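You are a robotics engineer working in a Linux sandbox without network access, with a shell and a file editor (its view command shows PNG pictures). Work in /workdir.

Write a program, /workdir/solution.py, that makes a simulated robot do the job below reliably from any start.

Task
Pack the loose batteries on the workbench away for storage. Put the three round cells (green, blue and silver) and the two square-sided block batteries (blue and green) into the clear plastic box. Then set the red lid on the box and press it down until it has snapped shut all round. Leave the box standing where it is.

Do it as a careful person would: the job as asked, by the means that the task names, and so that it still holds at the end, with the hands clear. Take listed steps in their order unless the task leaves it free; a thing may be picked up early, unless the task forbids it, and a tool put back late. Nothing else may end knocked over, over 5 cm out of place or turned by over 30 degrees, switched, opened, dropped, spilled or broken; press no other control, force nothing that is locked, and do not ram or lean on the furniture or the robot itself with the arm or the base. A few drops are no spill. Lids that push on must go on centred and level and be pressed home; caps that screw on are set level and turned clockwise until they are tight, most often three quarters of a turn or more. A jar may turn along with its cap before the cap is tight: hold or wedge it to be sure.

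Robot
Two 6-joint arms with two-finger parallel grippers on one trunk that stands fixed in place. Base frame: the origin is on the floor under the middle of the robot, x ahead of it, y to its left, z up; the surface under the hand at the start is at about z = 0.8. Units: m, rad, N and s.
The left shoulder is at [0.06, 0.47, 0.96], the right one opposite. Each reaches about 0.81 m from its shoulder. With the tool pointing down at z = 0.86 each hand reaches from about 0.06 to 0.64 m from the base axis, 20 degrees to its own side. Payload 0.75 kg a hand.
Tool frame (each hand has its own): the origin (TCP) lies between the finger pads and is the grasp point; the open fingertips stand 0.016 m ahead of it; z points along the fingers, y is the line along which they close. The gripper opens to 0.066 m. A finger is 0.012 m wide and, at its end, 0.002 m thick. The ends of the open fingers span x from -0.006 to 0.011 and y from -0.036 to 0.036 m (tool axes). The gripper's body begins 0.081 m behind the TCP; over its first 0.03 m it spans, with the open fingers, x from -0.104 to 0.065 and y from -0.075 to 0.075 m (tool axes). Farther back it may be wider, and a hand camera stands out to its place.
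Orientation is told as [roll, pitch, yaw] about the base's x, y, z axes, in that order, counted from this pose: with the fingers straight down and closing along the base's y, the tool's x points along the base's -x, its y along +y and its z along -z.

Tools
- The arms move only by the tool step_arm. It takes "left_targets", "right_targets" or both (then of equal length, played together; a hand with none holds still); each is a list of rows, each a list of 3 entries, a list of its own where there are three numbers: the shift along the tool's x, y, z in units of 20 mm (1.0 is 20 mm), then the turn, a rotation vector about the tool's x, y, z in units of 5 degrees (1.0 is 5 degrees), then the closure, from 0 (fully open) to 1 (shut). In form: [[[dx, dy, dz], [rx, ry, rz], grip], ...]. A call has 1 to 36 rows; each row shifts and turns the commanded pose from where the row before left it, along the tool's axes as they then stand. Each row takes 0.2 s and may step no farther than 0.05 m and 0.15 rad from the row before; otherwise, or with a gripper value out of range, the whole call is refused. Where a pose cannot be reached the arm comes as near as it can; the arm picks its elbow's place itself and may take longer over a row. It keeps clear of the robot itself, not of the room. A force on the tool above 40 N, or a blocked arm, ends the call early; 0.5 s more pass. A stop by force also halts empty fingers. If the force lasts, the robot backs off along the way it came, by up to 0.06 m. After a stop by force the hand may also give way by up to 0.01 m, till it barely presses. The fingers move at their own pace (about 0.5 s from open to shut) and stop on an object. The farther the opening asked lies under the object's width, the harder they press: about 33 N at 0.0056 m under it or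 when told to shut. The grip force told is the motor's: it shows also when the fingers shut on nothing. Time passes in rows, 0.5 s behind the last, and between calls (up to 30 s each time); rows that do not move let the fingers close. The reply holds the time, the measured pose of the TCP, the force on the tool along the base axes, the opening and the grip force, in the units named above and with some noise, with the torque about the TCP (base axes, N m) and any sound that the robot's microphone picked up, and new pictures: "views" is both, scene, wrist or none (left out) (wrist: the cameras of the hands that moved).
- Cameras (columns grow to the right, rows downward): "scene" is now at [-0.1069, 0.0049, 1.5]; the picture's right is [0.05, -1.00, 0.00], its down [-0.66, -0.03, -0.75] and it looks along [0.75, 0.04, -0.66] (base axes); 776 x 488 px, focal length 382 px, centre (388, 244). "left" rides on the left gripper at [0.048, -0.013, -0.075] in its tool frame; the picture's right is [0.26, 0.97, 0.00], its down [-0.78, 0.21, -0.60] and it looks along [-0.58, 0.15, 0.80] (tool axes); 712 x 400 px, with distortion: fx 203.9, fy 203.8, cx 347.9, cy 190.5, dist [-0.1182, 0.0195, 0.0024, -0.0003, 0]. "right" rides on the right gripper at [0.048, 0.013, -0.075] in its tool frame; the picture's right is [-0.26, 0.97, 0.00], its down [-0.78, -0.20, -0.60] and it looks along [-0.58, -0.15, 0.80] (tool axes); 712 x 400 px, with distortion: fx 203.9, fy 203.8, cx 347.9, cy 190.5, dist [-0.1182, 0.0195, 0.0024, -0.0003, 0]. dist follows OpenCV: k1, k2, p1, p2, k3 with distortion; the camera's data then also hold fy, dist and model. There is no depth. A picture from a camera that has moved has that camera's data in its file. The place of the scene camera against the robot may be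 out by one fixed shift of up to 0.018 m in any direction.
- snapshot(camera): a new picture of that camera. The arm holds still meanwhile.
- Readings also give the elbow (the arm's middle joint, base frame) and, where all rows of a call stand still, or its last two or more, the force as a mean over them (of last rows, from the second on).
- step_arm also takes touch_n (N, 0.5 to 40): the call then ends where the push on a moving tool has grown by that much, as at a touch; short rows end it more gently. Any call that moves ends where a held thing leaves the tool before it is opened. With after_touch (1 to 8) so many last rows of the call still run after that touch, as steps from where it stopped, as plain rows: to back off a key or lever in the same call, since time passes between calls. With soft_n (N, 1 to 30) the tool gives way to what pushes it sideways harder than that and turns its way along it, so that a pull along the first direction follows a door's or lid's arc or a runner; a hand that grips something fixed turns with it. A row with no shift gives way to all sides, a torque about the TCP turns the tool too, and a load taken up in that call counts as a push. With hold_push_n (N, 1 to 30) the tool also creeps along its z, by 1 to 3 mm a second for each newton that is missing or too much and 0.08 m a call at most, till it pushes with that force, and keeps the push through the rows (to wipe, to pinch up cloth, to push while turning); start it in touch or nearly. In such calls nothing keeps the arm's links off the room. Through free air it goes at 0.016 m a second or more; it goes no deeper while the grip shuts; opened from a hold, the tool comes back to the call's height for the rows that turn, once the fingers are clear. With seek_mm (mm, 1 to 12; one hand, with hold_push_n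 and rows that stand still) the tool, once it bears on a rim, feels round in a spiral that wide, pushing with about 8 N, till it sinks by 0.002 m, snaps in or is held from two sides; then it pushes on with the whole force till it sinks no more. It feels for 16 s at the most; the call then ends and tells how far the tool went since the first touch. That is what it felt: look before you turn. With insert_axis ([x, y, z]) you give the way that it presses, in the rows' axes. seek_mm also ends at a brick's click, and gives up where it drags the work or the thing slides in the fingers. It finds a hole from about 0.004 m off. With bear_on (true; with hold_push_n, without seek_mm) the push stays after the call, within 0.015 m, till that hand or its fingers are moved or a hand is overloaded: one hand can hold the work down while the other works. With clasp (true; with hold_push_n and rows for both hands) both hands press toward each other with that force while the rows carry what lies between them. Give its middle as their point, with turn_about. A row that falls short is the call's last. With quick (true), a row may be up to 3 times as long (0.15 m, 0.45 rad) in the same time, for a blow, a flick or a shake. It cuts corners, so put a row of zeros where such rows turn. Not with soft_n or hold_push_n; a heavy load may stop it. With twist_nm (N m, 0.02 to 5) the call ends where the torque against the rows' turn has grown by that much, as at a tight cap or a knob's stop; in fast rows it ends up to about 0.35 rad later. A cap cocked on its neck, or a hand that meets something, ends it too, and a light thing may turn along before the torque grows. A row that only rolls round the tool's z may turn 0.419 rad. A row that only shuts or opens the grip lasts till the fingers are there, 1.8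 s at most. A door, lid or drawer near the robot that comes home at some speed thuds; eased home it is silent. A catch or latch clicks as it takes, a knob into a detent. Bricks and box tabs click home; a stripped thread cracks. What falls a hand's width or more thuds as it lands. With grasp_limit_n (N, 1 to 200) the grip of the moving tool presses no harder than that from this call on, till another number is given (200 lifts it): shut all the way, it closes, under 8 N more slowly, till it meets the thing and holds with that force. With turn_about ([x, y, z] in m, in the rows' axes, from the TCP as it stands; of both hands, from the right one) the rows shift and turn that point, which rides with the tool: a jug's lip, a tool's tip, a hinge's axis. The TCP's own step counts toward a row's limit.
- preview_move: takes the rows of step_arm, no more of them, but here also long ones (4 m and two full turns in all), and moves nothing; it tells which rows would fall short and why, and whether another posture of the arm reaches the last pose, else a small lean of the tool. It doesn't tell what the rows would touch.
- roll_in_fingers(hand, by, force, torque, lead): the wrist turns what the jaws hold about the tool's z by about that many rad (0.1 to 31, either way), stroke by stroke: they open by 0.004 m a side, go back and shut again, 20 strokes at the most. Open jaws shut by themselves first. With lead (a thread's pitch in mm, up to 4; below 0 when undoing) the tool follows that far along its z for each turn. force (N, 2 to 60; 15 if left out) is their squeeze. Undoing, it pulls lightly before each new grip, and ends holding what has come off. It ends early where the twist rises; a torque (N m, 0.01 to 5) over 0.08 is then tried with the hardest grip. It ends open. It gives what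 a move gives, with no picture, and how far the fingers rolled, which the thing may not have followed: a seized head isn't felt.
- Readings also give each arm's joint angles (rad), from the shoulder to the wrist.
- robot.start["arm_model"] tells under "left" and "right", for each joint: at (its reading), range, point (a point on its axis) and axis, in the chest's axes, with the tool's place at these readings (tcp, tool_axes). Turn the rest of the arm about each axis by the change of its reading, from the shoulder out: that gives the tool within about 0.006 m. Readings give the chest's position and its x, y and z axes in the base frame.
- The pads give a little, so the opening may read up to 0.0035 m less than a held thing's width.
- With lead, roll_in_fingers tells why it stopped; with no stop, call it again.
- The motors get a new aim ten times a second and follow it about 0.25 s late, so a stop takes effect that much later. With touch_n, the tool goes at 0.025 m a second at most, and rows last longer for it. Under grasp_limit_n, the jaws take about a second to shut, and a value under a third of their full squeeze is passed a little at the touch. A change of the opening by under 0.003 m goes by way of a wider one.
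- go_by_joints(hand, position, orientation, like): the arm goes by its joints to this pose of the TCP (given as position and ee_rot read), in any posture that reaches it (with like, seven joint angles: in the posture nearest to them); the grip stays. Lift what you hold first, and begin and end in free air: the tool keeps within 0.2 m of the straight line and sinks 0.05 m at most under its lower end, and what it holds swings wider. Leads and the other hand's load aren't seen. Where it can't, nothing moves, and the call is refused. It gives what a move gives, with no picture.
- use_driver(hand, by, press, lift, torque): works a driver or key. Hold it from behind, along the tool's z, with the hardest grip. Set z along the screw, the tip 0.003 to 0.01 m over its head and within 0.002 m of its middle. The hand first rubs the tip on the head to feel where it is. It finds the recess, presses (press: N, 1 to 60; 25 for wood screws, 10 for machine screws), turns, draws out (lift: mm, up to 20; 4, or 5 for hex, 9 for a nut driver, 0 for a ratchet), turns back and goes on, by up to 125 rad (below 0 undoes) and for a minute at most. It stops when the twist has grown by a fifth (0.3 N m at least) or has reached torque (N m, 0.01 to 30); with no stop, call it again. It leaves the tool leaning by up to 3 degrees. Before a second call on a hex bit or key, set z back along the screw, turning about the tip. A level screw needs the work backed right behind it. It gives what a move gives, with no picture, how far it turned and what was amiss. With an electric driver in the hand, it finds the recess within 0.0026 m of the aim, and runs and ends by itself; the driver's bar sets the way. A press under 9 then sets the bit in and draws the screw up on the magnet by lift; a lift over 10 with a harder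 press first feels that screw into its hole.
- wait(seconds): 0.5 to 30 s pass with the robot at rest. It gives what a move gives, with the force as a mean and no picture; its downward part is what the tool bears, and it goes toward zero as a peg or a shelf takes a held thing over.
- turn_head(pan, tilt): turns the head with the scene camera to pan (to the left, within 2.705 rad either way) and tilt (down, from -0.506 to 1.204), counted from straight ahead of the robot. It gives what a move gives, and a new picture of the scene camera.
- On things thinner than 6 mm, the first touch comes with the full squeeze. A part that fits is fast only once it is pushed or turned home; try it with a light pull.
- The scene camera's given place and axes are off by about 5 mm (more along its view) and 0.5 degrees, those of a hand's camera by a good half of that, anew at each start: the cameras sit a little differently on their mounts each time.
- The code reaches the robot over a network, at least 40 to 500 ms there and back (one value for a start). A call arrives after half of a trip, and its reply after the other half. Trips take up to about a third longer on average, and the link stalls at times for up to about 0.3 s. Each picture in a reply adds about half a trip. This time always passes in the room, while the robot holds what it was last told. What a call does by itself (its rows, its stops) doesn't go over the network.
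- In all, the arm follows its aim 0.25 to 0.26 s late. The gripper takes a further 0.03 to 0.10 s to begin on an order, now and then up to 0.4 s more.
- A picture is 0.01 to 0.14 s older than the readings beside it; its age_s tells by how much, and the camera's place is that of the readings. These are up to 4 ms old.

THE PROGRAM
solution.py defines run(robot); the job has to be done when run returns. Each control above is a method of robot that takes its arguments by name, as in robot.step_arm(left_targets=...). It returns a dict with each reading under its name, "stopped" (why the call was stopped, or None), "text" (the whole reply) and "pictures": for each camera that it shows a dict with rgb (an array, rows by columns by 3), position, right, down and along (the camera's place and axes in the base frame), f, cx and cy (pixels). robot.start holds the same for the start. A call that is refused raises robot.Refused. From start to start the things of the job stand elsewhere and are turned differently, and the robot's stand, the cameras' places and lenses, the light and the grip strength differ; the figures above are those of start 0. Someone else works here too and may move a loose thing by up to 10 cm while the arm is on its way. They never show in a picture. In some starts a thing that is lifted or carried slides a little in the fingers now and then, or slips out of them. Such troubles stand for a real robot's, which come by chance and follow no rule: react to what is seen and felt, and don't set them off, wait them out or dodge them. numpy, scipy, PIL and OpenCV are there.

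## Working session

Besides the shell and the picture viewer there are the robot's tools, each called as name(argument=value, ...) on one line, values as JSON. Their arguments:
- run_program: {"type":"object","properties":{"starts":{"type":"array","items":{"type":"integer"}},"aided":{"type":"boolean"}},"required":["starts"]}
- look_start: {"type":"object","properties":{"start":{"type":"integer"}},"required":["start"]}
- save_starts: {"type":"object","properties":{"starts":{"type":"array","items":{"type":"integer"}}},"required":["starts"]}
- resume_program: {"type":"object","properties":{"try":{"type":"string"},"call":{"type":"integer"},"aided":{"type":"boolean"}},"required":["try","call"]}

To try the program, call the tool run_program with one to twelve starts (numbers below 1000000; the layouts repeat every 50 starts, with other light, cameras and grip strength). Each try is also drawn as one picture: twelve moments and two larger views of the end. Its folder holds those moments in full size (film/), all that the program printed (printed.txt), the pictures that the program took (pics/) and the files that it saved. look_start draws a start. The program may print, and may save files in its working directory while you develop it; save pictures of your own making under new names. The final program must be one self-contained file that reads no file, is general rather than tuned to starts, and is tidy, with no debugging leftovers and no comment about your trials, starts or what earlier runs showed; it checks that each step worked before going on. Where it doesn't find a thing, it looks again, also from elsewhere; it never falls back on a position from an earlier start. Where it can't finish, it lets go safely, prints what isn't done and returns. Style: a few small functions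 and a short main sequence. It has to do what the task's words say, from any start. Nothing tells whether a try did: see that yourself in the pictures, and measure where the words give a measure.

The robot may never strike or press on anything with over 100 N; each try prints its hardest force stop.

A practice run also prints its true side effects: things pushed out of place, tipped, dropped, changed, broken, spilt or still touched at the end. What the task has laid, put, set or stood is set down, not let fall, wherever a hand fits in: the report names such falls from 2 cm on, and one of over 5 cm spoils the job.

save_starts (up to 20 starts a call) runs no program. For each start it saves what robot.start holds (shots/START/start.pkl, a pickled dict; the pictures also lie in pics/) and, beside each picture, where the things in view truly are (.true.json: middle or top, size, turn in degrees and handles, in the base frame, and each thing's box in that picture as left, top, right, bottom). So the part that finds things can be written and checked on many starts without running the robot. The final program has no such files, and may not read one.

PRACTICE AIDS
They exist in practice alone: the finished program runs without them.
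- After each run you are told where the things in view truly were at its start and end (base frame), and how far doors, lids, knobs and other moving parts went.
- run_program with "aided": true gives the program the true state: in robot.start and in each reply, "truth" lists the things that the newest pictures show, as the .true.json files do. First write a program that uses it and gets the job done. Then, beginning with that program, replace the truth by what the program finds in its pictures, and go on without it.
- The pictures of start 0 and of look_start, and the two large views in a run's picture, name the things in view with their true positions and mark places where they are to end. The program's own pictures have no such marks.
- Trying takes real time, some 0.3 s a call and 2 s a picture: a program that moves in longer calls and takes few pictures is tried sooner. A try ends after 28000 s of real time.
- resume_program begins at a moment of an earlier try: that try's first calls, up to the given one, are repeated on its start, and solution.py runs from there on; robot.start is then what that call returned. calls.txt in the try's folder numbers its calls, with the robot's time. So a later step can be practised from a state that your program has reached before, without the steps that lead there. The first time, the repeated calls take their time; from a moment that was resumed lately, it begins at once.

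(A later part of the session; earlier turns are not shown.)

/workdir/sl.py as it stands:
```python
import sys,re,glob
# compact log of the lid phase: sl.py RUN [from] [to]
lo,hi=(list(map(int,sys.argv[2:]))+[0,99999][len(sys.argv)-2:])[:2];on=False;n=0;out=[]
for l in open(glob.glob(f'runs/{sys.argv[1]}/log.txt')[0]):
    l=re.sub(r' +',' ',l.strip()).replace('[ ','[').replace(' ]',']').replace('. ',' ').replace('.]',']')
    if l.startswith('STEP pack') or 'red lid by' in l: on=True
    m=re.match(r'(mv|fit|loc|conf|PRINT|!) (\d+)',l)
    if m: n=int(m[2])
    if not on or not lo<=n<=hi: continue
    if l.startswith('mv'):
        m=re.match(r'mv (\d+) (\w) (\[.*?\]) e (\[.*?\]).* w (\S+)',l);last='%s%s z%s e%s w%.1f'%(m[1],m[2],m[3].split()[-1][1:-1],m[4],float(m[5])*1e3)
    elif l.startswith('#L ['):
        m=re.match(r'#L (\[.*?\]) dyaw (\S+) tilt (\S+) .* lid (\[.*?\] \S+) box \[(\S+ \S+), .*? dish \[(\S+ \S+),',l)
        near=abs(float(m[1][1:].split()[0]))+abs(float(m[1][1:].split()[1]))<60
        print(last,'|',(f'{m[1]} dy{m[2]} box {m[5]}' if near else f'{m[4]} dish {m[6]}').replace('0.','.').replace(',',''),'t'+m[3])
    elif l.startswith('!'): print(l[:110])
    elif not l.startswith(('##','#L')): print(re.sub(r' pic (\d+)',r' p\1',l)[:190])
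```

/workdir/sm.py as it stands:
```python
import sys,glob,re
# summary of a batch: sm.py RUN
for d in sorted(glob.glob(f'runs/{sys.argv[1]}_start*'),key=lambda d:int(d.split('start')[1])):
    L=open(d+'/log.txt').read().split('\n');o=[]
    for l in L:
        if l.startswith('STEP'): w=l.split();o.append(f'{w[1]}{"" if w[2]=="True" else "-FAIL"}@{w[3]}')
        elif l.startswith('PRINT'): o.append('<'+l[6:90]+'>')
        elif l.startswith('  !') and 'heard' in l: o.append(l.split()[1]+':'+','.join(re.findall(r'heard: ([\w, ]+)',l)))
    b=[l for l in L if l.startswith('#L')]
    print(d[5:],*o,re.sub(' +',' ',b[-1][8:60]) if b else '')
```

run_program(starts=[0,7,9,11,12,13,15,16,17,18,19,5], aided=true)

```text
start 0: the program ran to its end; ended at 910 s after 464 calls; force stops 0; side effects: none; picture: runs/045_start0/film.png
truly, at the start (base frame, m): green rechargeable cell middle [0.5, 0.1, 0.807], turned 0.0 degrees; clear spares box middle [0.382, -0.017, 0.83], turned -171.0 degrees; blue rechargeable cell middle [0.44, 0.1, 0.807], turned 0.0 degrees; silver rechargeable cell middle [0.38, 0.1, 0.807], turned 0.0 degrees; block battery middle [0.545, 0.098, 0.824], turned -146.0 degrees; block battery middle [0.363, -0.104, 0.824], turned 168.0 degrees; lid middle [0.41, -0.24, 0.85], turned -90.0 degrees; steel parts dish middle [0.41, -0.24, 0.821], turned -90.0 degrees; soldering iron cord middle [0.628, -0.045, 0.808]; brass wool tip cleaner middle [0.66, -0.215, 0.814], turned -90.0 degrees; red spare board middle [0.6, 0.095, 0.804], turned -79.0 degrees; circuit board with a cold joint middle [0.65, -0.33, 0.806], turned -84.0 degrees
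truly, at the end (base frame, m): green rechargeable cell middle [0.407, 0.001, 0.811], turned 8.0 degrees; clear spares box middle [0.394, -0.002, 0.83], turned -172.0 degrees; blue rechargeable cell middle [0.425, 0.005, 0.811], turned 8.0 degrees; silver rechargeable cell middle [0.446, 0.006, 0.811], turned 10.0 degrees; purple spare board middle [0.595, -0.505, 0.804], turned -113.0 degrees; steel parts dish middle [0.407, -0.239, 0.821], turned -92.0 degrees; black spare board middle [0.595, 0.405, 0.804], turned -116.0 degrees; pliers middle [0.681, -0.572, 0.807], turned 2.0 degrees; parts scale tare button middle [0.624, -0.725, 0.819], slid to -0.0 (shut 0.0, open 0.002); circuit board with a cold joint middle [0.65, -0.33, 0.806], turned -84.0 degrees
truly, parts that move: parts scale tare button slides from 0 (shut) to 2 (open) mm: -0 at the start, -0 to -0 on the way, -0 at the end; heat dial turns from -125 (shut) to 125 (open) degrees: -125 at the start, -125 to -125 on the way, -125 at the end; soldering station switch turns from -10 (shut) to 10 (open) degrees: -10 at the start, -10 to -10 on the way, -10 at the end

start 7: the program ran to its end; ended at 1380 s after 601 calls; force stops 0; side effects: none; picture: runs/045_start7/film.png
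truly, at the start (base frame, m): green rechargeable cell middle [0.45, 0.1, 0.807], turned 0.0 degrees; clear spares box middle [0.326, -0.036, 0.83], turned 117.0 degrees; blue rechargeable cell middle [0.39, 0.1, 0.807], turned 0.0 degrees; silver rechargeable cell middle [0.33, 0.1, 0.807], turned 0.0 degrees; block battery middle [0.467, 0.006, 0.824], turned 14.0 degrees; block battery middle [0.434, -0.065, 0.824], turned -11.0 degrees; lid middle [0.36, -0.24, 0.85], turned -90.0 degrees; steel parts dish middle [0.36, -0.24, 0.821], turned -90.0 degrees; red spare board middle [0.55, 0.095, 0.804], turned -79.0 degrees; soldering iron cord middle [0.578, -0.045, 0.808]; touch stylus middle [0.631, 0.231, 0.804], turned 104.0 degrees; marker pen middle [0.61, 0.33, 0.809], turned -20.0 degrees; cross screwdriver middle [0.69, 0.155, 0.815], turned -6.0 degrees; black spare board middle [0.545, 0.405, 0.804], turned -116.0 degrees; soldering station switch middle [0.684, 0.038, 0.827], turned to -10.0 degrees (shut -10.0, open 10.0); heat dial middle [0.68, 0.0, 0.83], turned to -125.0 degrees (shut -125.0, open 125.0)
truly, at the end (base frame, m): clear spares box middle [0.338, -0.037, 0.83], turned 119.0 degrees; silver rechargeable cell middle [0.364, -0.083, 0.811], turned 122.0 degrees; purple spare board middle [0.545, -0.505, 0.804], turned -113.0 degrees; black spare board middle [0.545, 0.405, 0.804], turned -116.0 degrees; pliers middle [0.631, -0.572, 0.807], turned 2.0 degrees; steel parts dish middle [0.368, -0.21, 0.821], turned -79.0 degrees; circuit board with a cold joint middle [0.6, -0.33, 0.806], turned -84.0 degrees; wing nut middle [0.558, -0.265, 0.807], turned -50.0 degrees; marker pen middle [0.61, 0.33, 0.809], turned -20.0 degrees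; flux pen middle [0.654, -0.413, 0.807], turned -97.0 degrees; parts scale middle [0.66, -0.67, 0.809], turned -90.0 degrees; large washer middle [0.553, -0.225, 0.801], turned -10.0 degrees
truly, parts that move: soldering station switch turns from -10 (shut) to 10 (open) degrees: -10 at the start, -10 to -10 on the way, -10 at the end; heat dial turns from -125 (shut) to 125 (open) degrees: -125 at the start, -125 to -125 on the way, -125 at the end; parts scale tare button slides from 0 (shut) to 2 (open) mm: -0 at the start, -0 to -0 on the way, -0 at the end; fume fan switch turns from -10 (shut) to 10 (open) degrees: -10 at the start, -10 to -10 on the way, -10 at the end
cover: the box was moved
cover: the box was moved
cover: the fingers missed the red lid
cover: the fingers missed the red lid

start 9: the program ran to its end; ended at 652 s after 321 calls; force stops 0; side effects: none; picture: runs/045_start9/film.png
truly, at the start (base frame, m): green rechargeable cell middle [0.45, 0.1, 0.807], turned 0.0 degrees; clear spares box middle [0.318, -0.051, 0.83], turned -89.0 degrees; blue rechargeable cell middle [0.39, 0.1, 0.807], turned 0.0 degrees; silver rechargeable cell middle [0.33, 0.1, 0.807], turned 0.0 degrees; block battery middle [0.48, -0.056, 0.824], turned 115.0 degrees; block battery middle [0.467, -0.101, 0.824], turned 95.0 degrees; lid middle [0.36, -0.24, 0.85], turned -90.0 degrees; steel parts dish middle [0.36, -0.24, 0.821], turned -90.0 degrees; soldering iron cord middle [0.578, -0.045, 0.808]; brass wool tip cleaner middle [0.61, -0.215, 0.814], turned -90.0 degrees; red spare board middle [0.55, 0.095, 0.804], turned -79.0 degrees; circuit board with a cold joint middle [0.6, -0.33, 0.806], turned -84.0 degrees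; soldering iron middle [0.7, -0.135, 0.838], turned 90.0 degrees
truly, at the end (base frame, m): clear spares box middle [0.317, -0.052, 0.83], turned -90.0 degrees; purple spare board middle [0.545, -0.505, 0.804], turned -113.0 degrees; black spare board middle [0.545, 0.405, 0.804], turned -116.0 degrees; steel parts dish middle [0.361, -0.24, 0.821], turned -89.0 degrees; pliers middle [0.631, -0.571, 0.807], turned 2.0 degrees; parts scale tare button middle [0.574, -0.725, 0.819], slid to -0.0 (shut 0.0, open 0.002); circuit board with a cold joint middle [0.6, -0.33, 0.806], turned -84.0 degrees; marker pen middle [0.61, 0.33, 0.809], turned -20.0 degrees; wing nut middle [0.558, -0.265, 0.807], turned -50.0 degrees; flux pen middle [0.654, -0.413, 0.807], turned -97.0 degrees; parts scale middle [0.66, -0.67, 0.809], turned -90.0 degrees
truly, parts that move: parts scale tare button slides from 0 (shut) to 2 (open) mm: -0 at the start, -0 to -0 on the way, -0 at the end; heat dial turns from -125 (shut) to 125 (open) degrees: -125 at the start, -125 to -125 on the way, -125 at the end; soldering station switch turns from -10 (shut) to 10 (open) degrees: -10 at the start, -10 to -10 on the way, -10 at the end

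start 11: the program ran to its end; ended at 742 s after 377 calls; force stops 0; side effects: none; picture: runs/045_start11/film.png
truly, at the start (base frame, m): green rechargeable cell middle [0.4, 0.2, 0.807], turned 0.0 degrees; clear spares box middle [0.322, 0.068, 0.83], turned 90.0 degrees; blue rechargeable cell middle [0.34, 0.2, 0.807], turned 0.0 degrees; silver rechargeable cell middle [0.28, 0.2, 0.807], turned 0.0 degrees; block battery middle [0.461, 0.194, 0.824], turned -19.0 degrees; block battery middle [0.437, 0.024, 0.824], turned -83.0 degrees; lid middle [0.31, -0.14, 0.85], turned -90.0 degrees; steel parts dish middle [0.31, -0.14, 0.821], turned -90.0 degrees; soldering iron cord middle [0.528, 0.055, 0.808]; brass wool tip cleaner middle [0.56, -0.115, 0.814], turned -90.0 degrees; red spare board middle [0.5, 0.195, 0.804], turned -79.0 degrees; soldering iron middle [0.65, -0.035, 0.838], turned 90.0 degrees; circuit board with a cold joint middle [0.55, -0.23, 0.806], turned -84.0 degrees; heat dial middle [0.63, 0.1, 0.83], turned to -125.0 degrees (shut -125.0, open 125.0); touch stylus middle [0.581, 0.331, 0.804], turned 104.0 degrees; solder reel middle [0.645, -0.115, 0.813], turned -77.0 degrees
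truly, at the end (base frame, m): clear spares box middle [0.325, 0.06, 0.83], turned 90.0 degrees; black spare board middle [0.495, 0.505, 0.804], turned -116.0 degrees; parts scale tare button middle [0.524, -0.625, 0.819], slid to -0.0 (shut 0.0, open 0.002); purple spare board middle [0.495, -0.405, 0.804], turned -113.0 degrees; pliers middle [0.581, -0.471, 0.807], turned 2.0 degrees; marker pen middle [0.56, 0.43, 0.809], turned -20.0 degrees; parts scale middle [0.61, -0.57, 0.809], turned -90.0 degrees; touch stylus middle [0.581, 0.331, 0.804], turned 104.0 degrees; stub aerial middle [0.647, 0.433, 0.804], turned 14.0 degrees; flux pen middle [0.604, -0.313, 0.807], turned -97.0 degrees; usb extender middle [0.681, 0.452, 0.804], turned -17.0 degrees; circuit board with a cold joint middle [0.55, -0.23, 0.806], turned -84.0 degrees
truly, parts that move: heat dial turns from -125 (shut) to 125 (open) degrees: -125 at the start, -125 to -125 on the way, -125 at the end; parts scale tare button slides from 0 (shut) to 2 (open) mm: -0 at the start, -0 to -0 on the way, -0 at the end; soldering station switch turns from -10 (shut) to 10 (open) degrees: -10 at the start, -10 to -10 on the way, -10 at the end

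start 12: the program ran to its end; ended at 768 s after 378 calls; force stops 0; side effects: none; picture: runs/045_start12/film.png
truly, at the start (base frame, m): green rechargeable cell middle [0.5, 0.15, 0.807], turned 0.0 degrees; clear spares box middle [0.39, 0.0, 0.83], turned -90.0 degrees; blue rechargeable cell middle [0.44, 0.15, 0.807], turned 0.0 degrees; silver rechargeable cell middle [0.38, 0.15, 0.807], turned 0.0 degrees; block battery middle [0.531, 0.031, 0.824], turned 138.0 degrees; block battery middle [0.473, 0.032, 0.824], turned 92.0 degrees; lid middle [0.41, -0.19, 0.85], turned -90.0 degrees; steel parts dish middle [0.41, -0.19, 0.821], turned -90.0 degrees; soldering iron cord middle [0.628, 0.005, 0.808]; red spare board middle [0.6, 0.145, 0.804], turned -79.0 degrees
truly, at the end (base frame, m): clear spares box middle [0.391, 0.0, 0.83], turned -90.0 degrees; black spare board middle [0.595, 0.455, 0.804], turned -116.0 degrees; purple spare board middle [0.595, -0.455, 0.804], turned -113.0 degrees; steel parts dish middle [0.41, -0.19, 0.821], turned -90.0 degrees; pliers middle [0.681, -0.522, 0.807], turned 2.0 degrees; marker pen middle [0.66, 0.38, 0.809], turned -20.0 degrees
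truly, parts that move: heat dial turns from -125 (shut) to 125 (open) degrees: -125 at the start, -125 to -125 on the way, -125 at the end; soldering station switch turns from -10 (shut) to 10 (open) degrees: -10 at the start, -10 to -10 on the way, -10 at the end; parts scale tare button slides from 0 (shut) to 2 (open) mm: -0 at the start, -0 to -0 on the way, -0 at the end

start 13: the program ran to its end; ended at 734 s after 352 calls; force stops 0; side effects: none; picture: runs/045_start13/film.png
truly, at the start (base frame, m): green rechargeable cell middle [0.45, 0.1, 0.807], turned 0.0 degrees; clear spares box middle [0.327, -0.036, 0.83], turned 109.0 degrees; blue rechargeable cell middle [0.39, 0.1, 0.807], turned 0.0 degrees; silver rechargeable cell middle [0.33, 0.1, 0.807], turned 0.0 degrees; block battery middle [0.51, 0.066, 0.824], turned 113.0 degrees; block battery middle [0.494, -0.23, 0.824], turned 77.0 degrees; lid middle [0.36, -0.24, 0.85], turned -90.0 degrees; steel parts dish middle [0.36, -0.24, 0.821], turned -90.0 degrees; red spare board middle [0.55, 0.095, 0.804], turned -79.0 degrees; soldering iron cord middle [0.578, -0.045, 0.808]; brass wool tip cleaner middle [0.61, -0.215, 0.814], turned -90.0 degrees; touch stylus middle [0.631, 0.231, 0.804], turned 104.0 degrees; circuit board with a cold joint middle [0.6, -0.33, 0.806], turned -84.0 degrees; cross screwdriver middle [0.69, 0.155, 0.815], turned -6.0 degrees; soldering iron middle [0.7, -0.135, 0.838], turned 90.0 degrees; soldering station switch middle [0.684, 0.038, 0.827], turned to -10.0 degrees (shut -10.0, open 10.0)
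truly, at the end (base frame, m): clear spares box middle [0.327, -0.037, 0.83], turned 113.0 degrees; purple spare board middle [0.545, -0.505, 0.804], turned -113.0 degrees; black spare board middle [0.545, 0.405, 0.804], turned -116.0 degrees; steel parts dish middle [0.36, -0.24, 0.821], turned -90.0 degrees; pliers middle [0.631, -0.571, 0.807], turned 2.0 degrees; circuit board with a cold joint middle [0.6, -0.33, 0.806], turned -84.0 degrees; marker pen middle [0.61, 0.33, 0.809], turned -20.0 degrees; wing nut middle [0.558, -0.265, 0.807], turned -50.0 degrees; flux pen middle [0.654, -0.413, 0.807], turned -97.0 degrees; parts scale middle [0.66, -0.67, 0.809], turned -90.0 degrees
truly, parts that move: soldering station switch turns from -10 (shut) to 10 (open) degrees: -10 at the start, -10 to -10 on the way, -10 at the end; heat dial turns from -125 (shut) to 125 (open) degrees: -125 at the start, -125 to -125 on the way, -125 at the end; parts scale tare button slides from 0 (shut) to 2 (open) mm: -0 at the start, -0 to -0 on the way, -0 at the end; fan rotor turns from 0 (shut) to 360 (open) degrees: -0 at the start, -0 to -0 on the way, -0 at the end

start 15: the program ran to its end; ended at 875 s after 399 calls; force stops 0; side effects: none; picture: runs/045_start15/film.png
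truly, at the start (base frame, m): green rechargeable cell middle [0.45, 0.2, 0.807], turned 0.0 degrees; clear spares box middle [0.337, 0.098, 0.83], turned -10.0 degrees; blue rechargeable cell middle [0.39, 0.2, 0.807], turned 0.0 degrees; silver rechargeable cell middle [0.33, 0.2, 0.807], turned 0.0 degrees; block battery middle [0.507, -0.013, 0.824], turned -78.0 degrees; block battery middle [0.433, -0.022, 0.824], turned -178.0 degrees; lid middle [0.36, -0.14, 0.85], turned -90.0 degrees; steel parts dish middle [0.36, -0.14, 0.821], turned -90.0 degrees; red spare board middle [0.55, 0.195, 0.804], turned -79.0 degrees; soldering iron cord middle [0.578, 0.055, 0.808]; touch stylus middle [0.631, 0.331, 0.804], turned 104.0 degrees; cross screwdriver middle [0.69, 0.255, 0.815], turned -6.0 degrees; soldering station switch middle [0.684, 0.138, 0.827], turned to -10.0 degrees (shut -10.0, open 10.0); heat dial middle [0.68, 0.1, 0.83], turned to -125.0 degrees (shut -125.0, open 125.0); brass wool tip cleaner middle [0.61, -0.115, 0.814], turned -90.0 degrees; marker pen middle [0.61, 0.43, 0.809], turned -20.0 degrees
truly, at the end (base frame, m): clear spares box middle [0.345, 0.09, 0.83], turned -10.0 degrees; black spare board middle [0.545, 0.505, 0.804], turned -116.0 degrees; purple spare board middle [0.545, -0.405, 0.804], turned -113.0 degrees; marker pen middle [0.61, 0.43, 0.809], turned -20.0 degrees; pliers middle [0.631, -0.471, 0.807], turned 2.0 degrees; parts scale middle [0.66, -0.57, 0.809], turned -90.0 degrees; touch stylus middle [0.631, 0.331, 0.804], turned 104.0 degrees; stub aerial middle [0.697, 0.433, 0.804], turned 14.0 degrees
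truly, parts that move: soldering station switch turns from -10 (shut) to 10 (open) degrees: -10 at the start, -10 to -10 on the way, -10 at the end; heat dial turns from -125 (shut) to 125 (open) degrees: -125 at the start, -125 to -125 on the way, -125 at the end; parts scale tare button slides from 0 (shut) to 2 (open) mm: -0 at the start, -0 to -0 on the way, -0 at the end; fan rotor turns from 0 (shut) to 360 (open) degrees: -0 at the start, -0 to -0 on the way, -0 at the end

start 16: the program ran to its end; ended at 1364 s after 611 calls; force stops 0; side effects: none; picture: runs/045_start16/film.png
truly, at the start (base frame, m): green rechargeable cell middle [0.45, 0.15, 0.807], turned 0.0 degrees; clear spares box middle [0.339, -0.036, 0.83], turned -175.0 degrees; blue rechargeable cell middle [0.39, 0.15, 0.807], turned 0.0 degrees; silver rechargeable cell middle [0.33, 0.15, 0.807], turned 0.0 degrees; block battery middle [0.395, 0.066, 0.824], turned 24.0 degrees; block battery middle [0.49, -0.119, 0.824], turned 59.0 degrees; lid middle [0.36, -0.19, 0.85], turned -90.0 degrees; steel parts dish middle [0.36, -0.19, 0.821], turned -90.0 degrees; red spare board middle [0.55, 0.145, 0.804], turned -79.0 degrees; soldering iron cord middle [0.578, 0.005, 0.808]; brass wool tip cleaner middle [0.61, -0.165, 0.814], turned -90.0 degrees; circuit board with a cold joint middle [0.6, -0.28, 0.806], turned -84.0 degrees; soldering iron middle [0.7, -0.085, 0.838], turned 90.0 degrees; touch stylus middle [0.631, 0.281, 0.804], turned 104.0 degrees; heat dial middle [0.68, 0.05, 0.83], turned to -125.0 degrees (shut -125.0, open 125.0); cross screwdriver middle [0.69, 0.205, 0.815], turned -6.0 degrees
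truly, at the end (base frame, m): clear spares box middle [0.346, -0.035, 0.83], turned -177.0 degrees; blue rechargeable cell middle [0.384, -0.028, 0.811], turned 2.0 degrees; purple spare board middle [0.545, -0.455, 0.804], turned -113.0 degrees; black spare board middle [0.545, 0.455, 0.804], turned -116.0 degrees; pliers middle [0.631, -0.521, 0.807], turned 2.0 degrees; marker pen middle [0.61, 0.38, 0.809], turned -20.0 degrees; steel parts dish middle [0.359, -0.187, 0.821], turned -89.0 degrees; parts scale middle [0.66, -0.62, 0.809], turned -90.0 degrees; circuit board with a cold joint middle [0.6, -0.28, 0.806], turned -84.0 degrees; flux pen middle [0.654, -0.363, 0.807], turned -97.0 degrees
truly, parts that move: heat dial turns from -125 (shut) to 125 (open) degrees: -125 at the start, -125 to -125 on the way, -125 at the end; parts scale tare button slides from 0 (shut) to 2 (open) mm: -0 at the start, -0 to -0 on the way, -0 at the end; soldering station switch turns from -10 (shut) to 10 (open) degrees: -10 at the start, -10 to -10 on the way, -10 at the end
survey: the clear box is nowhere to be seen
survey: the clear box is nowhere to be seen

start 17: the program ran to its end; ended at 1350 s after 570 calls; force stops 0; side effects: none; picture: runs/045_start17/film.png
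truly, at the start (base frame, m): green rechargeable cell middle [0.5, 0.1, 0.807], turned 0.0 degrees; clear spares box middle [0.386, -0.037, 0.83], turned 147.0 degrees; blue rechargeable cell middle [0.44, 0.1, 0.807], turned 0.0 degrees; silver rechargeable cell middle [0.38, 0.1, 0.807], turned 0.0 degrees; block battery middle [0.549, -0.026, 0.824], turned -44.0 degrees; block battery middle [0.51, -0.159, 0.824], turned 100.0 degrees; lid middle [0.41, -0.24, 0.85], turned -90.0 degrees; steel parts dish middle [0.41, -0.24, 0.821], turned -90.0 degrees; soldering iron cord middle [0.628, -0.045, 0.808]; brass wool tip cleaner middle [0.66, -0.215, 0.814], turned -90.0 degrees; red spare board middle [0.6, 0.095, 0.804], turned -79.0 degrees; circuit board with a cold joint middle [0.65, -0.33, 0.806], turned -84.0 degrees; soldering iron middle [0.75, -0.135, 0.838], turned 90.0 degrees
truly, at the end (base frame, m): clear spares box middle [0.392, -0.033, 0.83], turned 146.0 degrees; blue rechargeable cell middle [0.418, -0.05, 0.811], turned 148.0 degrees; silver rechargeable cell middle [0.437, -0.059, 0.811], turned 161.0 degrees; purple spare board middle [0.595, -0.505, 0.804], turned -113.0 degrees; steel parts dish middle [0.412, -0.24, 0.821], turned -88.0 degrees; black spare board middle [0.595, 0.405, 0.804], turned -116.0 degrees; pliers middle [0.681, -0.571, 0.807], turned 2.0 degrees; parts scale tare button middle [0.624, -0.725, 0.819], slid to -0.0 (shut 0.0, open 0.002)
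truly, parts that move: parts scale tare button slides from 0 (shut) to 2 (open) mm: -0 at the start, -0 to -0 on the way, -0 at the end; heat dial turns from -125 (shut) to 125 (open) degrees: -125 at the start, -125 to -125 on the way, -125 at the end; soldering station switch turns from -10 (shut) to 10 (open) degrees: -10 at the start, -10 to -10 on the way, -10 at the end; fume fan switch turns from -10 (shut) to 10 (open) degrees: -10 at the start, -10 to -10 on the way, -10 at the end
pack: the green cell slipped out of the fingers
pack: the fingers missed the green cell

start 18: the program ran to its end; ended at 875 s after 430 calls; force stops 0; side effects: none; picture: runs/045_start18/film.png
truly, at the start (base frame, m): green rechargeable cell middle [0.4, 0.2, 0.807], turned 0.0 degrees; clear spares box middle [0.287, 0.042, 0.83], turned -2.0 degrees; blue rechargeable cell middle [0.34, 0.2, 0.807], turned 0.0 degrees; silver rechargeable cell middle [0.28, 0.2, 0.807], turned 0.0 degrees; block battery middle [0.46, 0.021, 0.824], turned -26.0 degrees; block battery middle [0.463, -0.042, 0.824], turned 139.0 degrees; lid middle [0.31, -0.14, 0.85], turned -90.0 degrees; steel parts dish middle [0.31, -0.14, 0.821], turned -90.0 degrees; red spare board middle [0.5, 0.195, 0.804], turned -79.0 degrees; soldering iron cord middle [0.528, 0.055, 0.808]; touch stylus middle [0.581, 0.331, 0.804], turned 104.0 degrees; brass wool tip cleaner middle [0.56, -0.115, 0.814], turned -90.0 degrees; cross screwdriver middle [0.64, 0.255, 0.815], turned -6.0 degrees; heat dial middle [0.63, 0.1, 0.83], turned to -125.0 degrees (shut -125.0, open 125.0); marker pen middle [0.56, 0.43, 0.809], turned -20.0 degrees; circuit board with a cold joint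 middle [0.55, -0.23, 0.806], turned -84.0 degrees
truly, at the end (base frame, m): clear spares box middle [0.3, 0.035, 0.83], turned 0.0 degrees; black spare board middle [0.495, 0.505, 0.804], turned -116.0 degrees; purple spare board middle [0.495, -0.405, 0.804], turned -113.0 degrees; marker pen middle [0.56, 0.43, 0.809], turned -20.0 degrees; pliers middle [0.581, -0.471, 0.807], turned 2.0 degrees; parts scale middle [0.61, -0.57, 0.809], turned -90.0 degrees; touch stylus middle [0.581, 0.331, 0.804], turned 104.0 degrees; stub aerial middle [0.647, 0.433, 0.804], turned 14.0 degrees; usb extender middle [0.681, 0.452, 0.804], turned -17.0 degrees; flux pen middle [0.604, -0.313, 0.807], turned -97.0 degrees; red spare board middle [0.5, 0.195, 0.804], turned -79.0 degrees; circuit board with a cold joint middle [0.55, -0.23, 0.806], turned -84.0 degrees
truly, parts that move: heat dial turns from -125 (shut) to 125 (open) degrees: -125 at the start, -125 to -125 on the way, -125 at the end; parts scale tare button slides from 0 (shut) to 2 (open) mm: -0 at the start, -0 to -0 on the way, -0 at the end; soldering station switch turns from -10 (shut) to 10 (open) degrees: -10 at the start, -10 to -10 on the way, -10 at the end; fan rotor turns from 0 (shut) to 360 (open) degrees: -0 at the start, -0 to -0 on the way, -0 at the end; fume fan switch turns from -10 (shut) to 10 (open) degrees: -10 at the start, -10 to -10 on the way, -10 at the end

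start 19: the program ran to its end; ended at 744 s after 362 calls; force stops 0; side effects: none; picture: runs/045_start19/film.png
truly, at the start (base frame, m): green rechargeable cell middle [0.5, 0.15, 0.807], turned 0.0 degrees; clear spares box middle [0.385, -0.002, 0.83], turned 35.0 degrees; blue rechargeable cell middle [0.44, 0.15, 0.807], turned 0.0 degrees; silver rechargeable cell middle [0.38, 0.15, 0.807], turned 0.0 degrees; block battery middle [0.549, 0.163, 0.824], turned -166.0 degrees; block battery middle [0.536, -0.005, 0.824], turned 169.0 degrees; lid middle [0.41, -0.19, 0.85], turned -90.0 degrees; steel parts dish middle [0.41, -0.19, 0.821], turned -90.0 degrees; red spare board middle [0.6, 0.145, 0.804], turned -79.0 degrees; touch stylus middle [0.681, 0.281, 0.804], turned 104.0 degrees; soldering iron cord middle [0.628, 0.005, 0.808]; black spare board middle [0.595, 0.455, 0.804], turned -116.0 degrees; marker pen middle [0.66, 0.38, 0.809], turned -20.0 degrees; cross screwdriver middle [0.74, 0.205, 0.815], turned -6.0 degrees; soldering station switch middle [0.734, 0.088, 0.827], turned to -10.0 degrees (shut -10.0, open 10.0)
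truly, at the end (base frame, m): green rechargeable cell middle [0.375, -0.012, 0.811], turned -156.0 degrees; clear spares box middle [0.384, -0.004, 0.83], turned 33.0 degrees; blue rechargeable cell middle [0.358, -0.023, 0.811], turned 25.0 degrees; silver rechargeable cell middle [0.339, -0.031, 0.811], turned 32.0 degrees; purple spare board middle [0.595, -0.455, 0.804], turned -113.0 degrees; black spare board middle [0.595, 0.455, 0.804], turned -116.0 degrees; parts scale tare button middle [0.624, -0.675, 0.819], slid to -0.0 (shut 0.0, open 0.002); steel parts dish middle [0.41, -0.19, 0.821], turned -90.0 degrees; pliers middle [0.681, -0.522, 0.807], turned 2.0 degrees; marker pen middle [0.66, 0.38, 0.809], turned -20.0 degrees
truly, parts that move: soldering station switch turns from -10 (shut) to 10 (open) degrees: -10 at the start, -10 to -10 on the way, -10 at the end; parts scale tare button slides from 0 (shut) to 2 (open) mm: -0 at the start, -0 to -0 on the way, -0 at the end; heat dial turns from -125 (shut) to 125 (open) degrees: -125 at the start, -125 to -125 on the way, -125 at the end

start 5: the program ran to its end; ended at 4459 s after 1723 calls; force stops 0; side effects: none; picture: runs/045_start5/film.png
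truly, at the start (base frame, m): green rechargeable cell middle [0.45, 0.15, 0.807], turned 0.0 degrees; clear spares box middle [0.317, 0.013, 0.83], turned -82.0 degrees; blue rechargeable cell middle [0.39, 0.15, 0.807], turned 0.0 degrees; silver rechargeable cell middle [0.33, 0.15, 0.807], turned 0.0 degrees; block battery middle [0.444, 0.0, 0.824], turned -56.0 degrees; block battery middle [0.418, -0.057, 0.824], turned -175.0 degrees; lid middle [0.36, -0.19, 0.85], turned -90.0 degrees; steel parts dish middle [0.36, -0.19, 0.821], turned -90.0 degrees; large nut middle [0.538, -0.14, 0.803], turned -90.0 degrees; large washer middle [0.553, -0.175, 0.801], turned -10.0 degrees; wing nut middle [0.558, -0.215, 0.807], turned -50.0 degrees; soldering iron cord middle [0.578, 0.005, 0.808]; brass wool tip cleaner middle [0.61, -0.165, 0.814], turned -90.0 degrees; circuit board with a cold joint middle [0.6, -0.28, 0.806], turned -84.0 degrees; red spare board middle [0.55, 0.145, 0.804], turned -79.0 degrees; soldering iron middle [0.7, -0.085, 0.838], turned 90.0 degrees
truly, at the end (base frame, m): clear spares box middle [0.324, 0.007, 0.83], turned -84.0 degrees; purple spare board middle [0.545, -0.455, 0.804], turned -113.0 degrees; black spare board middle [0.545, 0.455, 0.804], turned -116.0 degrees; pliers middle [0.631, -0.521, 0.807], turned 2.0 degrees; marker pen middle [0.61, 0.38, 0.809], turned -20.0 degrees; steel parts dish middle [0.361, -0.19, 0.821], turned -89.0 degrees; parts scale middle [0.66, -0.62, 0.809], turned -90.0 degrees; circuit board with a cold joint middle [0.6, -0.28, 0.806], turned -84.0 degrees; flux pen middle [0.654, -0.363, 0.807], turned -97.0 degrees
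truly, parts that move: parts scale tare button slides from 0 (shut) to 2 (open) mm: -0 at the start, -0 to -0 on the way, -0 at the end; heat dial turns from -125 (shut) to 125 (open) degrees: -125 at the start, -125 to -125 on the way, -125 at the end; soldering station switch turns from -10 (shut) to 10 (open) degrees: -10 at the start, -10 to -10 on the way, -10 at the end
survey: the clear box is nowhere to be seen
survey: the clear box is nowhere to be seen
survey: the clear box is nowhere to be seen
survey: the clear box is nowhere to be seen
survey: the clear box is nowhere to be seen
cover: the lid does not seat
cover: the lid does not seat
press: the lid does not seat
press: the lid does not seat
Not done: the lid has not snapped shut.
```

```bash
cd /workdir && python3 sm.py 045; cat sl2.py
```

```text
045_start0 survey@57 pack@213 cover@432 436:snap press@464 rest@464 [ 0. 0. 29.] dyaw -1.0 tilt 0 [0.851, 0.868] lid [0
045_start5 <106 survey: the clear box is nowhere to be seen> <210 survey: the clear box is nowhere to be seen> <315 survey: the clear box is nowhere to be seen> <419 survey: the clear box is nowhere to be seen> <522 survey: the clear box is nowhere to be seen> survey@576 pack@722 923:snap <980 cover: the lid does not seat> <1157 cover: the lid does not seat> cover@1201 <1530 press: the lid does not seat> <1723 press: the lid does not seat> press-FAIL@1723 <1723 Not done: the lid has not snapped shut.> rest@1723 [ 0. 0. 29.] dyaw 0.0 tilt 0 [0.851, 0.868] lid [0.
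045_start7 survey@57 pack@200 <257 cover: the box was moved> <340 cover: the box was moved> <401 cover: the fingers missed the red lid> <454 cover: the fingers missed the red lid> cover@570 573:snap press@601 rest@601 [ 0. 0. 29.] dyaw -1.0 tilt 0 [0.851, 0.868] lid [0
045_start9 survey@58 pack@199 cover@289 292:snap press@321 rest@321 [ 0. 0. 29.] dyaw 0.0 tilt 0 [0.851, 0.868] lid [0.
045_start11 survey@58 pack@214 324:snap cover@345 press@377 rest@377 [-0. 1. 31.] dyaw 0.0 tilt 0 [0.852, 0.869] lid [0.
045_start12 survey@57 pack@192 325:snap cover@344 press@378 rest@378 [-0. -1. 31.] dyaw 0.0 tilt 0 [0.852, 0.869] lid [0.
045_start13 survey@57 pack@200 296:snap cover@317 press@352 rest@352 [ 0.4 0.9 31. ] dyaw 0.0 tilt 0 [0.852, 0.869] lid 
045_start15 survey@58 pack@195 cover@369 372:snap press@399 rest@399 [ 0. 0. 29.] dyaw 0.0 tilt 0 [0.851, 0.868] lid [0.
045_start16 <107 survey: the clear box is nowhere to be seen> <211 survey: the clear box is nowhere to be seen> survey@267 pack@402 cover@581 584:snap press@611 rest@611 [ 0. 0. 29.] dyaw 0.0 tilt 0 [0.851, 0.868] lid [0.
045_start17 survey@59 <130 pack: the green cell slipped out of the fingers> <220 pack: the fingers missed the green cell> pack@292 519:snap cover@539 press@570 rest@570 [-0.6 0.8 31. ] dyaw 0.0 tilt 0 [0.852, 0.869] lid 
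045_start18 survey@59 pack@193 382:snap cover@401 press@430 rest@430 [ 0. 0. 31.] dyaw 0.0 tilt 0 [0.852, 0.869] lid [0.
045_start19 survey@57 pack@195 308:snap cover@326 press@362 rest@362 [ 0.5 0.8 31. ] dyaw 0.0 tilt 0 [0.852, 0.869] lid 
import sys,subprocess,re
# even more compact lid log
o=subprocess.run(['python3','sl.py',*sys.argv[1:]],capture_output=True,text=True).stdout.split('\n');prev=None
for i,l in enumerate(o):
    if l.startswith('conf') : continue
    if re.search(r' w3[56]\.\d ',l) and re.search(r' w3[56]\.\d ',o[i+1]): continue
    l=re.sub(r"\[0\.\d+ -?0\.\d+ 0\.\d+\] ",'',l);l=l.replace("', '"," ").replace("'",'').replace('red ','').replace('clear ','');l=re.sub(r' dish \S+ \S+','',l)
    print(l[:150])
```

```bash
cd /workdir && grep -E "loc .*box|PRINT|STEP" runs/045_start5/log.txt | cut -c1-230 | head -50; echo; grep -E "loc .*box|PRINT|STEP" runs/045_start16/log.txt | cut -c1-230 | head -16
```

```text
  loc 7 pic 2 clear box True 0.42 [0.3274 0.0143 0.8298] yaw 97.8 tilt 0.0 ERR [10.4  1.3 -0.2] -0.2 tt 0 ['226/344'] 2.2s
  loc 56 pic 17 clear box False 0.13 [0.3274 0.0143 0.8298] yaw 97.8 tilt 0.0 ERR [10.4  1.3 -0.2] -0.2 tt 0 ['199/344', '75/344', '108/278', '64/322', '54/344'] 6.9s
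  loc 74 pic 22 clear box False 0.06 none  8.3s
  loc 106 pic 31 clear box False 0.09 none  9.2s
PRINT 106 survey: the clear box is nowhere to be seen
  loc 111 pic 34 clear box True 0.35 [0.3293 0.0141 0.8298] yaw 97.8 tilt 0.0 ERR [12.3  1.1 -0.2] -0.2 tt 0 ['222/344'] 1.9s
  loc 160 pic 49 clear box False 0.07 [0.3293 0.0141 0.8298] yaw 97.8 tilt 0.0 ERR [12.3  1.1 -0.2] -0.2 tt 0 ['173/344', '46/298', '27/303', '125/334', '83/232'] 5.6s
  loc 178 pic 54 clear box False 0.09 none  6.5s
  loc 210 pic 63 clear box False 0.11 none  8.5s
PRINT 210 survey: the clear box is nowhere to be seen
  loc 215 pic 66 clear box True 0.53 [0.325  0.015  0.8298] yaw 98.3 tilt 0.0 ERR [ 8.   2.  -0.2] 0.3 tt 0 ['246/344'] 1.1s
  loc 265 pic 81 clear box False 0.15 [0.325  0.015  0.8298] yaw 98.3 tilt 0.0 ERR [ 8.   2.  -0.2] 0.3 tt 0 ['72/344', '42/297', '37/305', '27/282', '36/239'] 6.2s
  loc 283 pic 86 clear box False 0.14 none  3.5s
  loc 315 pic 95 clear box False 0.14 none  9.2s
PRINT 315 survey: the clear box is nowhere to be seen
  loc 320 pic 98 clear box True 0.42 [0.3273 0.0146 0.8298] yaw 97.6 tilt 0.0 ERR [10.3  1.6 -0.2] -0.4 tt 0 ['223/344'] 1.2s
  loc 369 pic 113 clear box False 0.11 [0.3273 0.0146 0.8298] yaw 97.6 tilt 0.0 ERR [10.3  1.6 -0.2] -0.4 tt 0 ['213/344', '37/298', '27/302', '111/285', '40/237'] 7.8s
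  loc 387 pic 118 clear box False 0.14 none  3.9s
  loc 419 pic 127 clear box False 0.10 none  11.4s
PRINT 419 survey: the clear box is nowhere to be seen
  loc 424 pic 130 clear box True 0.35 [0.3294 0.0142 0.8298] yaw 97.5 tilt 0.0 ERR [12.4  1.2 -0.2] -0.5 tt 0 ['233/344'] 1.5s
  loc 473 pic 145 clear box False 0.08 [0.3294 0.0142 0.8298] yaw 97.5 tilt 0.0 ERR [12.4  1.2 -0.2] -0.5 tt 0 ['234/344', '112/303', '34/311', '38/315', '49/227'] 5.9s
  loc 491 pic 150 clear box False 0.10 none  4.0s
  loc 522 pic 159 clear box False 0.09 none  11.0s
PRINT 522 survey: the clear box is nowhere to be seen
  loc 527 pic 162 clear box True 0.52 [0.325  0.0152 0.8298] yaw 98.2 tilt 0.0 ERR [ 8.   2.2 -0.2] 0.2 tt 0 ['244/344'] 1.5s
  loc 576 pic 177 clear box True 0.20 [0.3302 0.0142 0.8298] yaw 99.2 tilt 0.0 ERR [13.2  1.2 -0.2] 1.2 tt 0 ['243/344', '22/316', '107/245', '67/207', '47/229'] 5.7s
STEP survey True 576 t 1412.6
  loc 593 pic 181 clear box True 0.49 [0.3269 0.0143 0.8298] yaw 98.4 tilt 0.0 ERR [ 9.9  1.3 -0.2] 0.4 tt 0 ['77/256', '154/231'] 1.9s
  loc 604 pic 183 clear box True 0.35 [0.3283 0.013  0.8298] yaw 99.6 tilt 0.0 ERR [12.3  2.  -0.2] 1.6 tt 0 ['90/300', '179/250'] 1.7s
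  loc 620 pic 187 clear box True 0.50 [0.3261 0.0124 0.8298] yaw 99.2 tilt 0.0 ERR [10.1  1.4 -0.2] 1.2 tt 0 ['78/261', '148/221'] 1.5s
  loc 631 pic 189 clear box True 0.35 [0.3268 0.0136 0.8298] yaw 98.5 tilt 0.0 ERR [10.8  2.6 -0.2] -0.5 tt 0 ['104/303', '147/252'] 1.6s
  loc 649 pic 193 clear box True 0.29 [0.327  0.0123 0.8298] yaw 99.0 tilt 0.0 ERR [11.   1.3 -0.2] 0.0 tt 0 ['48/281', '166/237'] 1.6s
  loc 659 pic 195 clear box True 0.33 [0.3267 0.013  0.8298] yaw 98.3 tilt 0.0 ERR [10.7  3.  -0.2] -0.7 tt 0 ['97/300', '153/256'] 1.5s
  loc 675 pic 199 clear box True 0.33 [0.3284 0.0123 0.8298] yaw 100.9 tilt 0.0 ERR [12.4  2.3 -0.2] 1.9 tt 0 ['66/196', '116/225'] 1.5s
  loc 685 pic 201 clear box True 0.30 [0.3266 0.0125 0.8298] yaw 98.9 tilt 0.0 ERR [10.6  2.5 -0.2] -0.1 tt 0 ['70/300', '167/253'] 1.5s
  loc 712 pic 209 clear box True 0.26 [0.3279 0.0119 0.8298] yaw 100.0 tilt 0.0 ERR [11.9  1.9 -0.2] 1.0 tt 0 ['66/251', '206/297'] 1.6s
  loc 722 pic 211 clear box True 0.32 [0.329  0.0125 0.8298] yaw 97.4 tilt 0.0 ERR [11.   2.5 -0.2] 0.4 tt 0 ['70/304', '163/250'] 1.4s
STEP pack True 722 t 1672.7
  loc 744 pic 216 clear box True 0.20 [0.3305 0.012  0.8298] yaw 98.9 tilt 0.0 ERR [12.5  2.  -0.2] 1.9 tt 0 ['85/284', '80/281', '0/0', '8/34', '218/344'] 4.0s
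  loc 786 pic 235 clear box True 0.16 [0.3277 0.0142 0.8298] yaw 96.7 tilt 0.0 ERR [ 9.7  4.2 -0.2] -0.3 tt 0 ['49/133', '31/49'] 1.7s
  loc 838 pic 254 clear box False 0.11 [0.3305 0.012  0.8298] yaw 98.9 tilt 0.0 ERR [10.5  1.  -0.2] 2.9 tt 0 ['0/0', '0/4', '0/0', '0/26', '4/28'] 3.7s
  loc 865 pic 259 clear box False 0.11 [0.3305 0.012  0.8298] yaw 98.9 tilt 0.0 ERR [10.5 -0.  -0.2] 2.9 tt 0 ['11/54', '0/0', '0/0', '0/0', '9/28'] 4.2s
  loc 891 pic 264 clear box False 0.19 [0.3305 0.012  0.8298] yaw 98.9 tilt 0.0 ERR [11.5 -2.  -0.2] 2.9 tt 0 ['4/32', '0/0', '0/0', '0/27', '9/27'] 4.6s
  loc 919 pic 269 clear box False 0.14 [0.3305 0.012  0.8298] yaw 98.9 tilt 0.0 ERR [11.5 -3.  -0.2] 2.9 tt 0 ['5/28', '0/0', '0/1', '0/14', '2/16'] 4.8s
  loc 945 pic 274 clear box False 0.08 [0.3305 0.012  0.8298] yaw 98.9 tilt 0.0 ERR [ 9.5  2.  -0.2] 2.9 tt 0 ['0/0', '0/0', '0/0', '0/23', '2/25'] 4.0s
  loc 972 pic 279 clear box False 0.10 [0.3305 0.012  0.8298] yaw 98.9 tilt 0.0 ERR [10.5  1.  -0.2] 2.9 tt 0 ['0/11', '0/0', '0/0', '0/11', '2/19'] 3.4s
PRINT 980 cover: the lid does not seat
  loc 997 pic 284 clear box False 0.10 [0.3305 0.012  0.8298] yaw 98.9 tilt 0.0 ERR [ 6.5  8.  -0.2] 2.9 tt 0 ['0/4', '1/7', '0/0', '6/37', '2/29'] 4.5s
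  loc 1023 pic 289 clear box False 0.09 [0.3305 0.012  0.8298] yaw 98.9 tilt 0.0 ERR [ 6.5  8.  -0.2] 2.9 tt 0 ['5/25', '0/6', '0/0', '1/28', '3/26'] 4.5s

  loc 7 pic 2 clear box True 0.52 [ 0.3321 -0.0452  0.8298] yaw 4.5 tilt 0.0 ERR [-6.9 -9.2 -0.2] -0.5 tt 0 ['214/344'] 2.2s
  loc 59 pic 17 clear box False 0.09 [ 0.3321 -0.0452  0.8298] yaw 4.5 tilt 0.0 ERR [-6.9 -9.2 -0.2] -0.5 tt 0 ['91/344', '57/307', '54/344', '28/303', '42/322'] 12.1s
  loc 77 pic 22 clear box False 0.14 none  4.1s
  loc 107 pic 31 clear box False 0.10 none  16.9s
PRINT 107 survey: the clear box is nowhere to be seen
  loc 112 pic 34 clear box True 0.35 [ 0.3345 -0.0467  0.8298] yaw 4.6 tilt 0.0 ERR [ -4.5 -10.7  -0.2] -0.4 tt 0 ['223/344'] 1.2s
  loc 163 pic 49 clear box False 0.06 [ 0.3345 -0.0467  0.8298] yaw 4.6 tilt 0.0 ERR [ -4.5 -10.7  -0.2] -0.4 tt 0 ['100/344', '50/281', '63/344', '33/329', '54/331'] 5.2s
  loc 181 pic 54 clear box False 0.10 none  6.8s
  loc 211 pic 63 clear box False 0.05 none  9.5s
PRINT 211 survey: the clear box is nowhere to be seen
  loc 216 pic 66 clear box True 0.59 [ 0.3308 -0.0438  0.8298] yaw 4.5 tilt 0.0 ERR [-8.2 -7.8 -0.2] -0.5 tt 0 ['237/344'] 1.0s
  loc 267 pic 81 clear box True 0.46 [ 0.3406 -0.0363  0.8298] yaw 4.9 tilt 0.0 ERR [ 1.6 -0.3 -0.2] -0.1 tt 0 ['237/344', '135/285', '121/344', '225/343', '129/321'] 5.0s
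STEP survey True 267 t 659.4
  loc 285 pic 85 clear box True 0.29 [ 0.3421 -0.0355  0.8298] yaw 4.8 tilt 0.0 ERR [ 3.1  0.5 -0.2] -0.2 tt 0 ['59/208', '112/191'] 1.6s
  loc 295 pic 87 clear box True 0.46 [ 0.3423 -0.0352  0.8298] yaw 5.1 tilt 0.0 ERR [ 3.3  0.8 -0.2] 0.1 tt 0 ['156/316', '125/208'] 1.6s
  loc 311 pic 91 clear box True 0.34 [ 0.3424 -0.0355  0.8298] yaw 5.0 tilt 0.0 ERR [ 3.4  0.5 -0.2] 0.0 tt 0 ['95/239', '127/202'] 1.6s
```

```bash
cd /workdir && cat off.py sl.py
```

```text
from sol import *
import sol,sys,glob,time
from rec import load
np.set_printoptions(precision=2,suppress=True,linewidth=200)
class Fake:
    def __init__(s,r): s.start=r
def true_of(T,rig):
    bl=sorted([t for k,t in T.items() if 'block' in k],key=lambda t:-t['centre'][1])
    return dict(zip([rig.lid,rig.box,*rig.batteries],[T['lid'],T['clear spares box'],T['silver rechargeable cell'],T['blue rechargeable cell'],T['green rechargeable cell'],*bl]))
def yaw(t):
    v=t.pose[:3,2] if isinstance(t,Cell) else t.pose[:3,0]
    return np.degrees(np.arctan2(v[1],v[0]))+(90 if isinstance(t,Cell) else 0)
def err(t,tr): return np.r_[(t.pose[:3,3]-tr['centre'])*1e3,(yaw(t)-tr['yaw']+90)%180-90].round(1)
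def view_of(rig,l):
    for a in rig.arms: a.read(l['r'],True)
    if l['cam']=='scene' and getattr(rig,'head',None) is None: rig.head=Head(l['pic'])
    e=rig.head if l['cam']=='scene' else getattr(rig,l['cam'])
    return View(e,l['pic'],rig.left.blinds(e)+rig.right.blinds(e))
def draw(v,things,k=2):
    im=cv2.resize(np.clip(v.rgb[...,::-1]*200*(.6+.4*v.free[...,None]),0,255).astype(np.uint8),None,fx=k,fy=k,interpolation=cv2.INTER_CUBIC)
    for t in things:
        if t.pose is None: continue
        F=inv(v.eye.mount) if isinstance(t,Fingers) else inv(v.camera())@t.pose;P,n,o,g=v.edges(t,F,2)
        for u,gg in zip(v.pixels(P,F),g&(abs(o)<1.2)): cv2.circle(im,tuple(np.round((u+.5)*k-.5).astype(int)),1,(0,255,255) if gg else (255,0,255),-1)
    return im
from rec import restore
def replay(L,i):
    rig=Rig(Fake(L[i]['r']));restore(sol,rig,L[i]['state']);return rig
def views_of(L,*I):
    rig=replay(L,I[-1]);return rig,[view_of(rig,L[i]) for i in I]
import sys,re,glob
# compact log of the lid phase: sl.py RUN [from] [to]
lo,hi=(list(map(int,sys.argv[2:]))+[0,99999][len(sys.argv)-2:])[:2];on=False;n=0;out=[]
for l in open(glob.glob(f'runs/{sys.argv[1]}/log.txt')[0]):
    l=re.sub(r' +',' ',l.strip()).replace('[ ','[').replace(' ]',']').replace('. ',' ').replace('.]',']')
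    if l.startswith('STEP pack') or 'red lid by' in l: on=True
    m=re.match(r'(mv|fit|loc|conf|PRINT|!) (\d+)',l)
    if m: n=int(m[2])
    if not on or not lo<=n<=hi: continue
    if l.startswith('mv'):
        m=re.match(r'mv (\d+) (\w) (\[.*?\]) e (\[.*?\]).* w (\S+)',l);last='%s%s z%s e%s w%.1f'%(m[1],m[2],m[3].split()[-1][1:-1],m[4],float(m[5])*1e3)
    elif l.startswith('#L ['):
        m=re.match(r'#L (\[.*?\]) dyaw (\S+) tilt (\S+) .* lid (\[.*?\] \S+) box \[(\S+ \S+), .*? dish \[(\S+ \S+),',l)
        near=abs(float(m[1][1:].split()[0]))+abs(float(m[1][1:].split()[1]))<60
        print(last,'|',(f'{m[1]} dy{m[2]} box {m[5]}' if near else f'{m[4]} dish {m[6]}').replace('0.','.').replace(',',''),'t'+m[3])
    elif l.startswith('!'): print(l[:110])
    elif not l.startswith(('##','#L')): print(re.sub(r' pic (\d+)',r' p\1',l)[:190])
```

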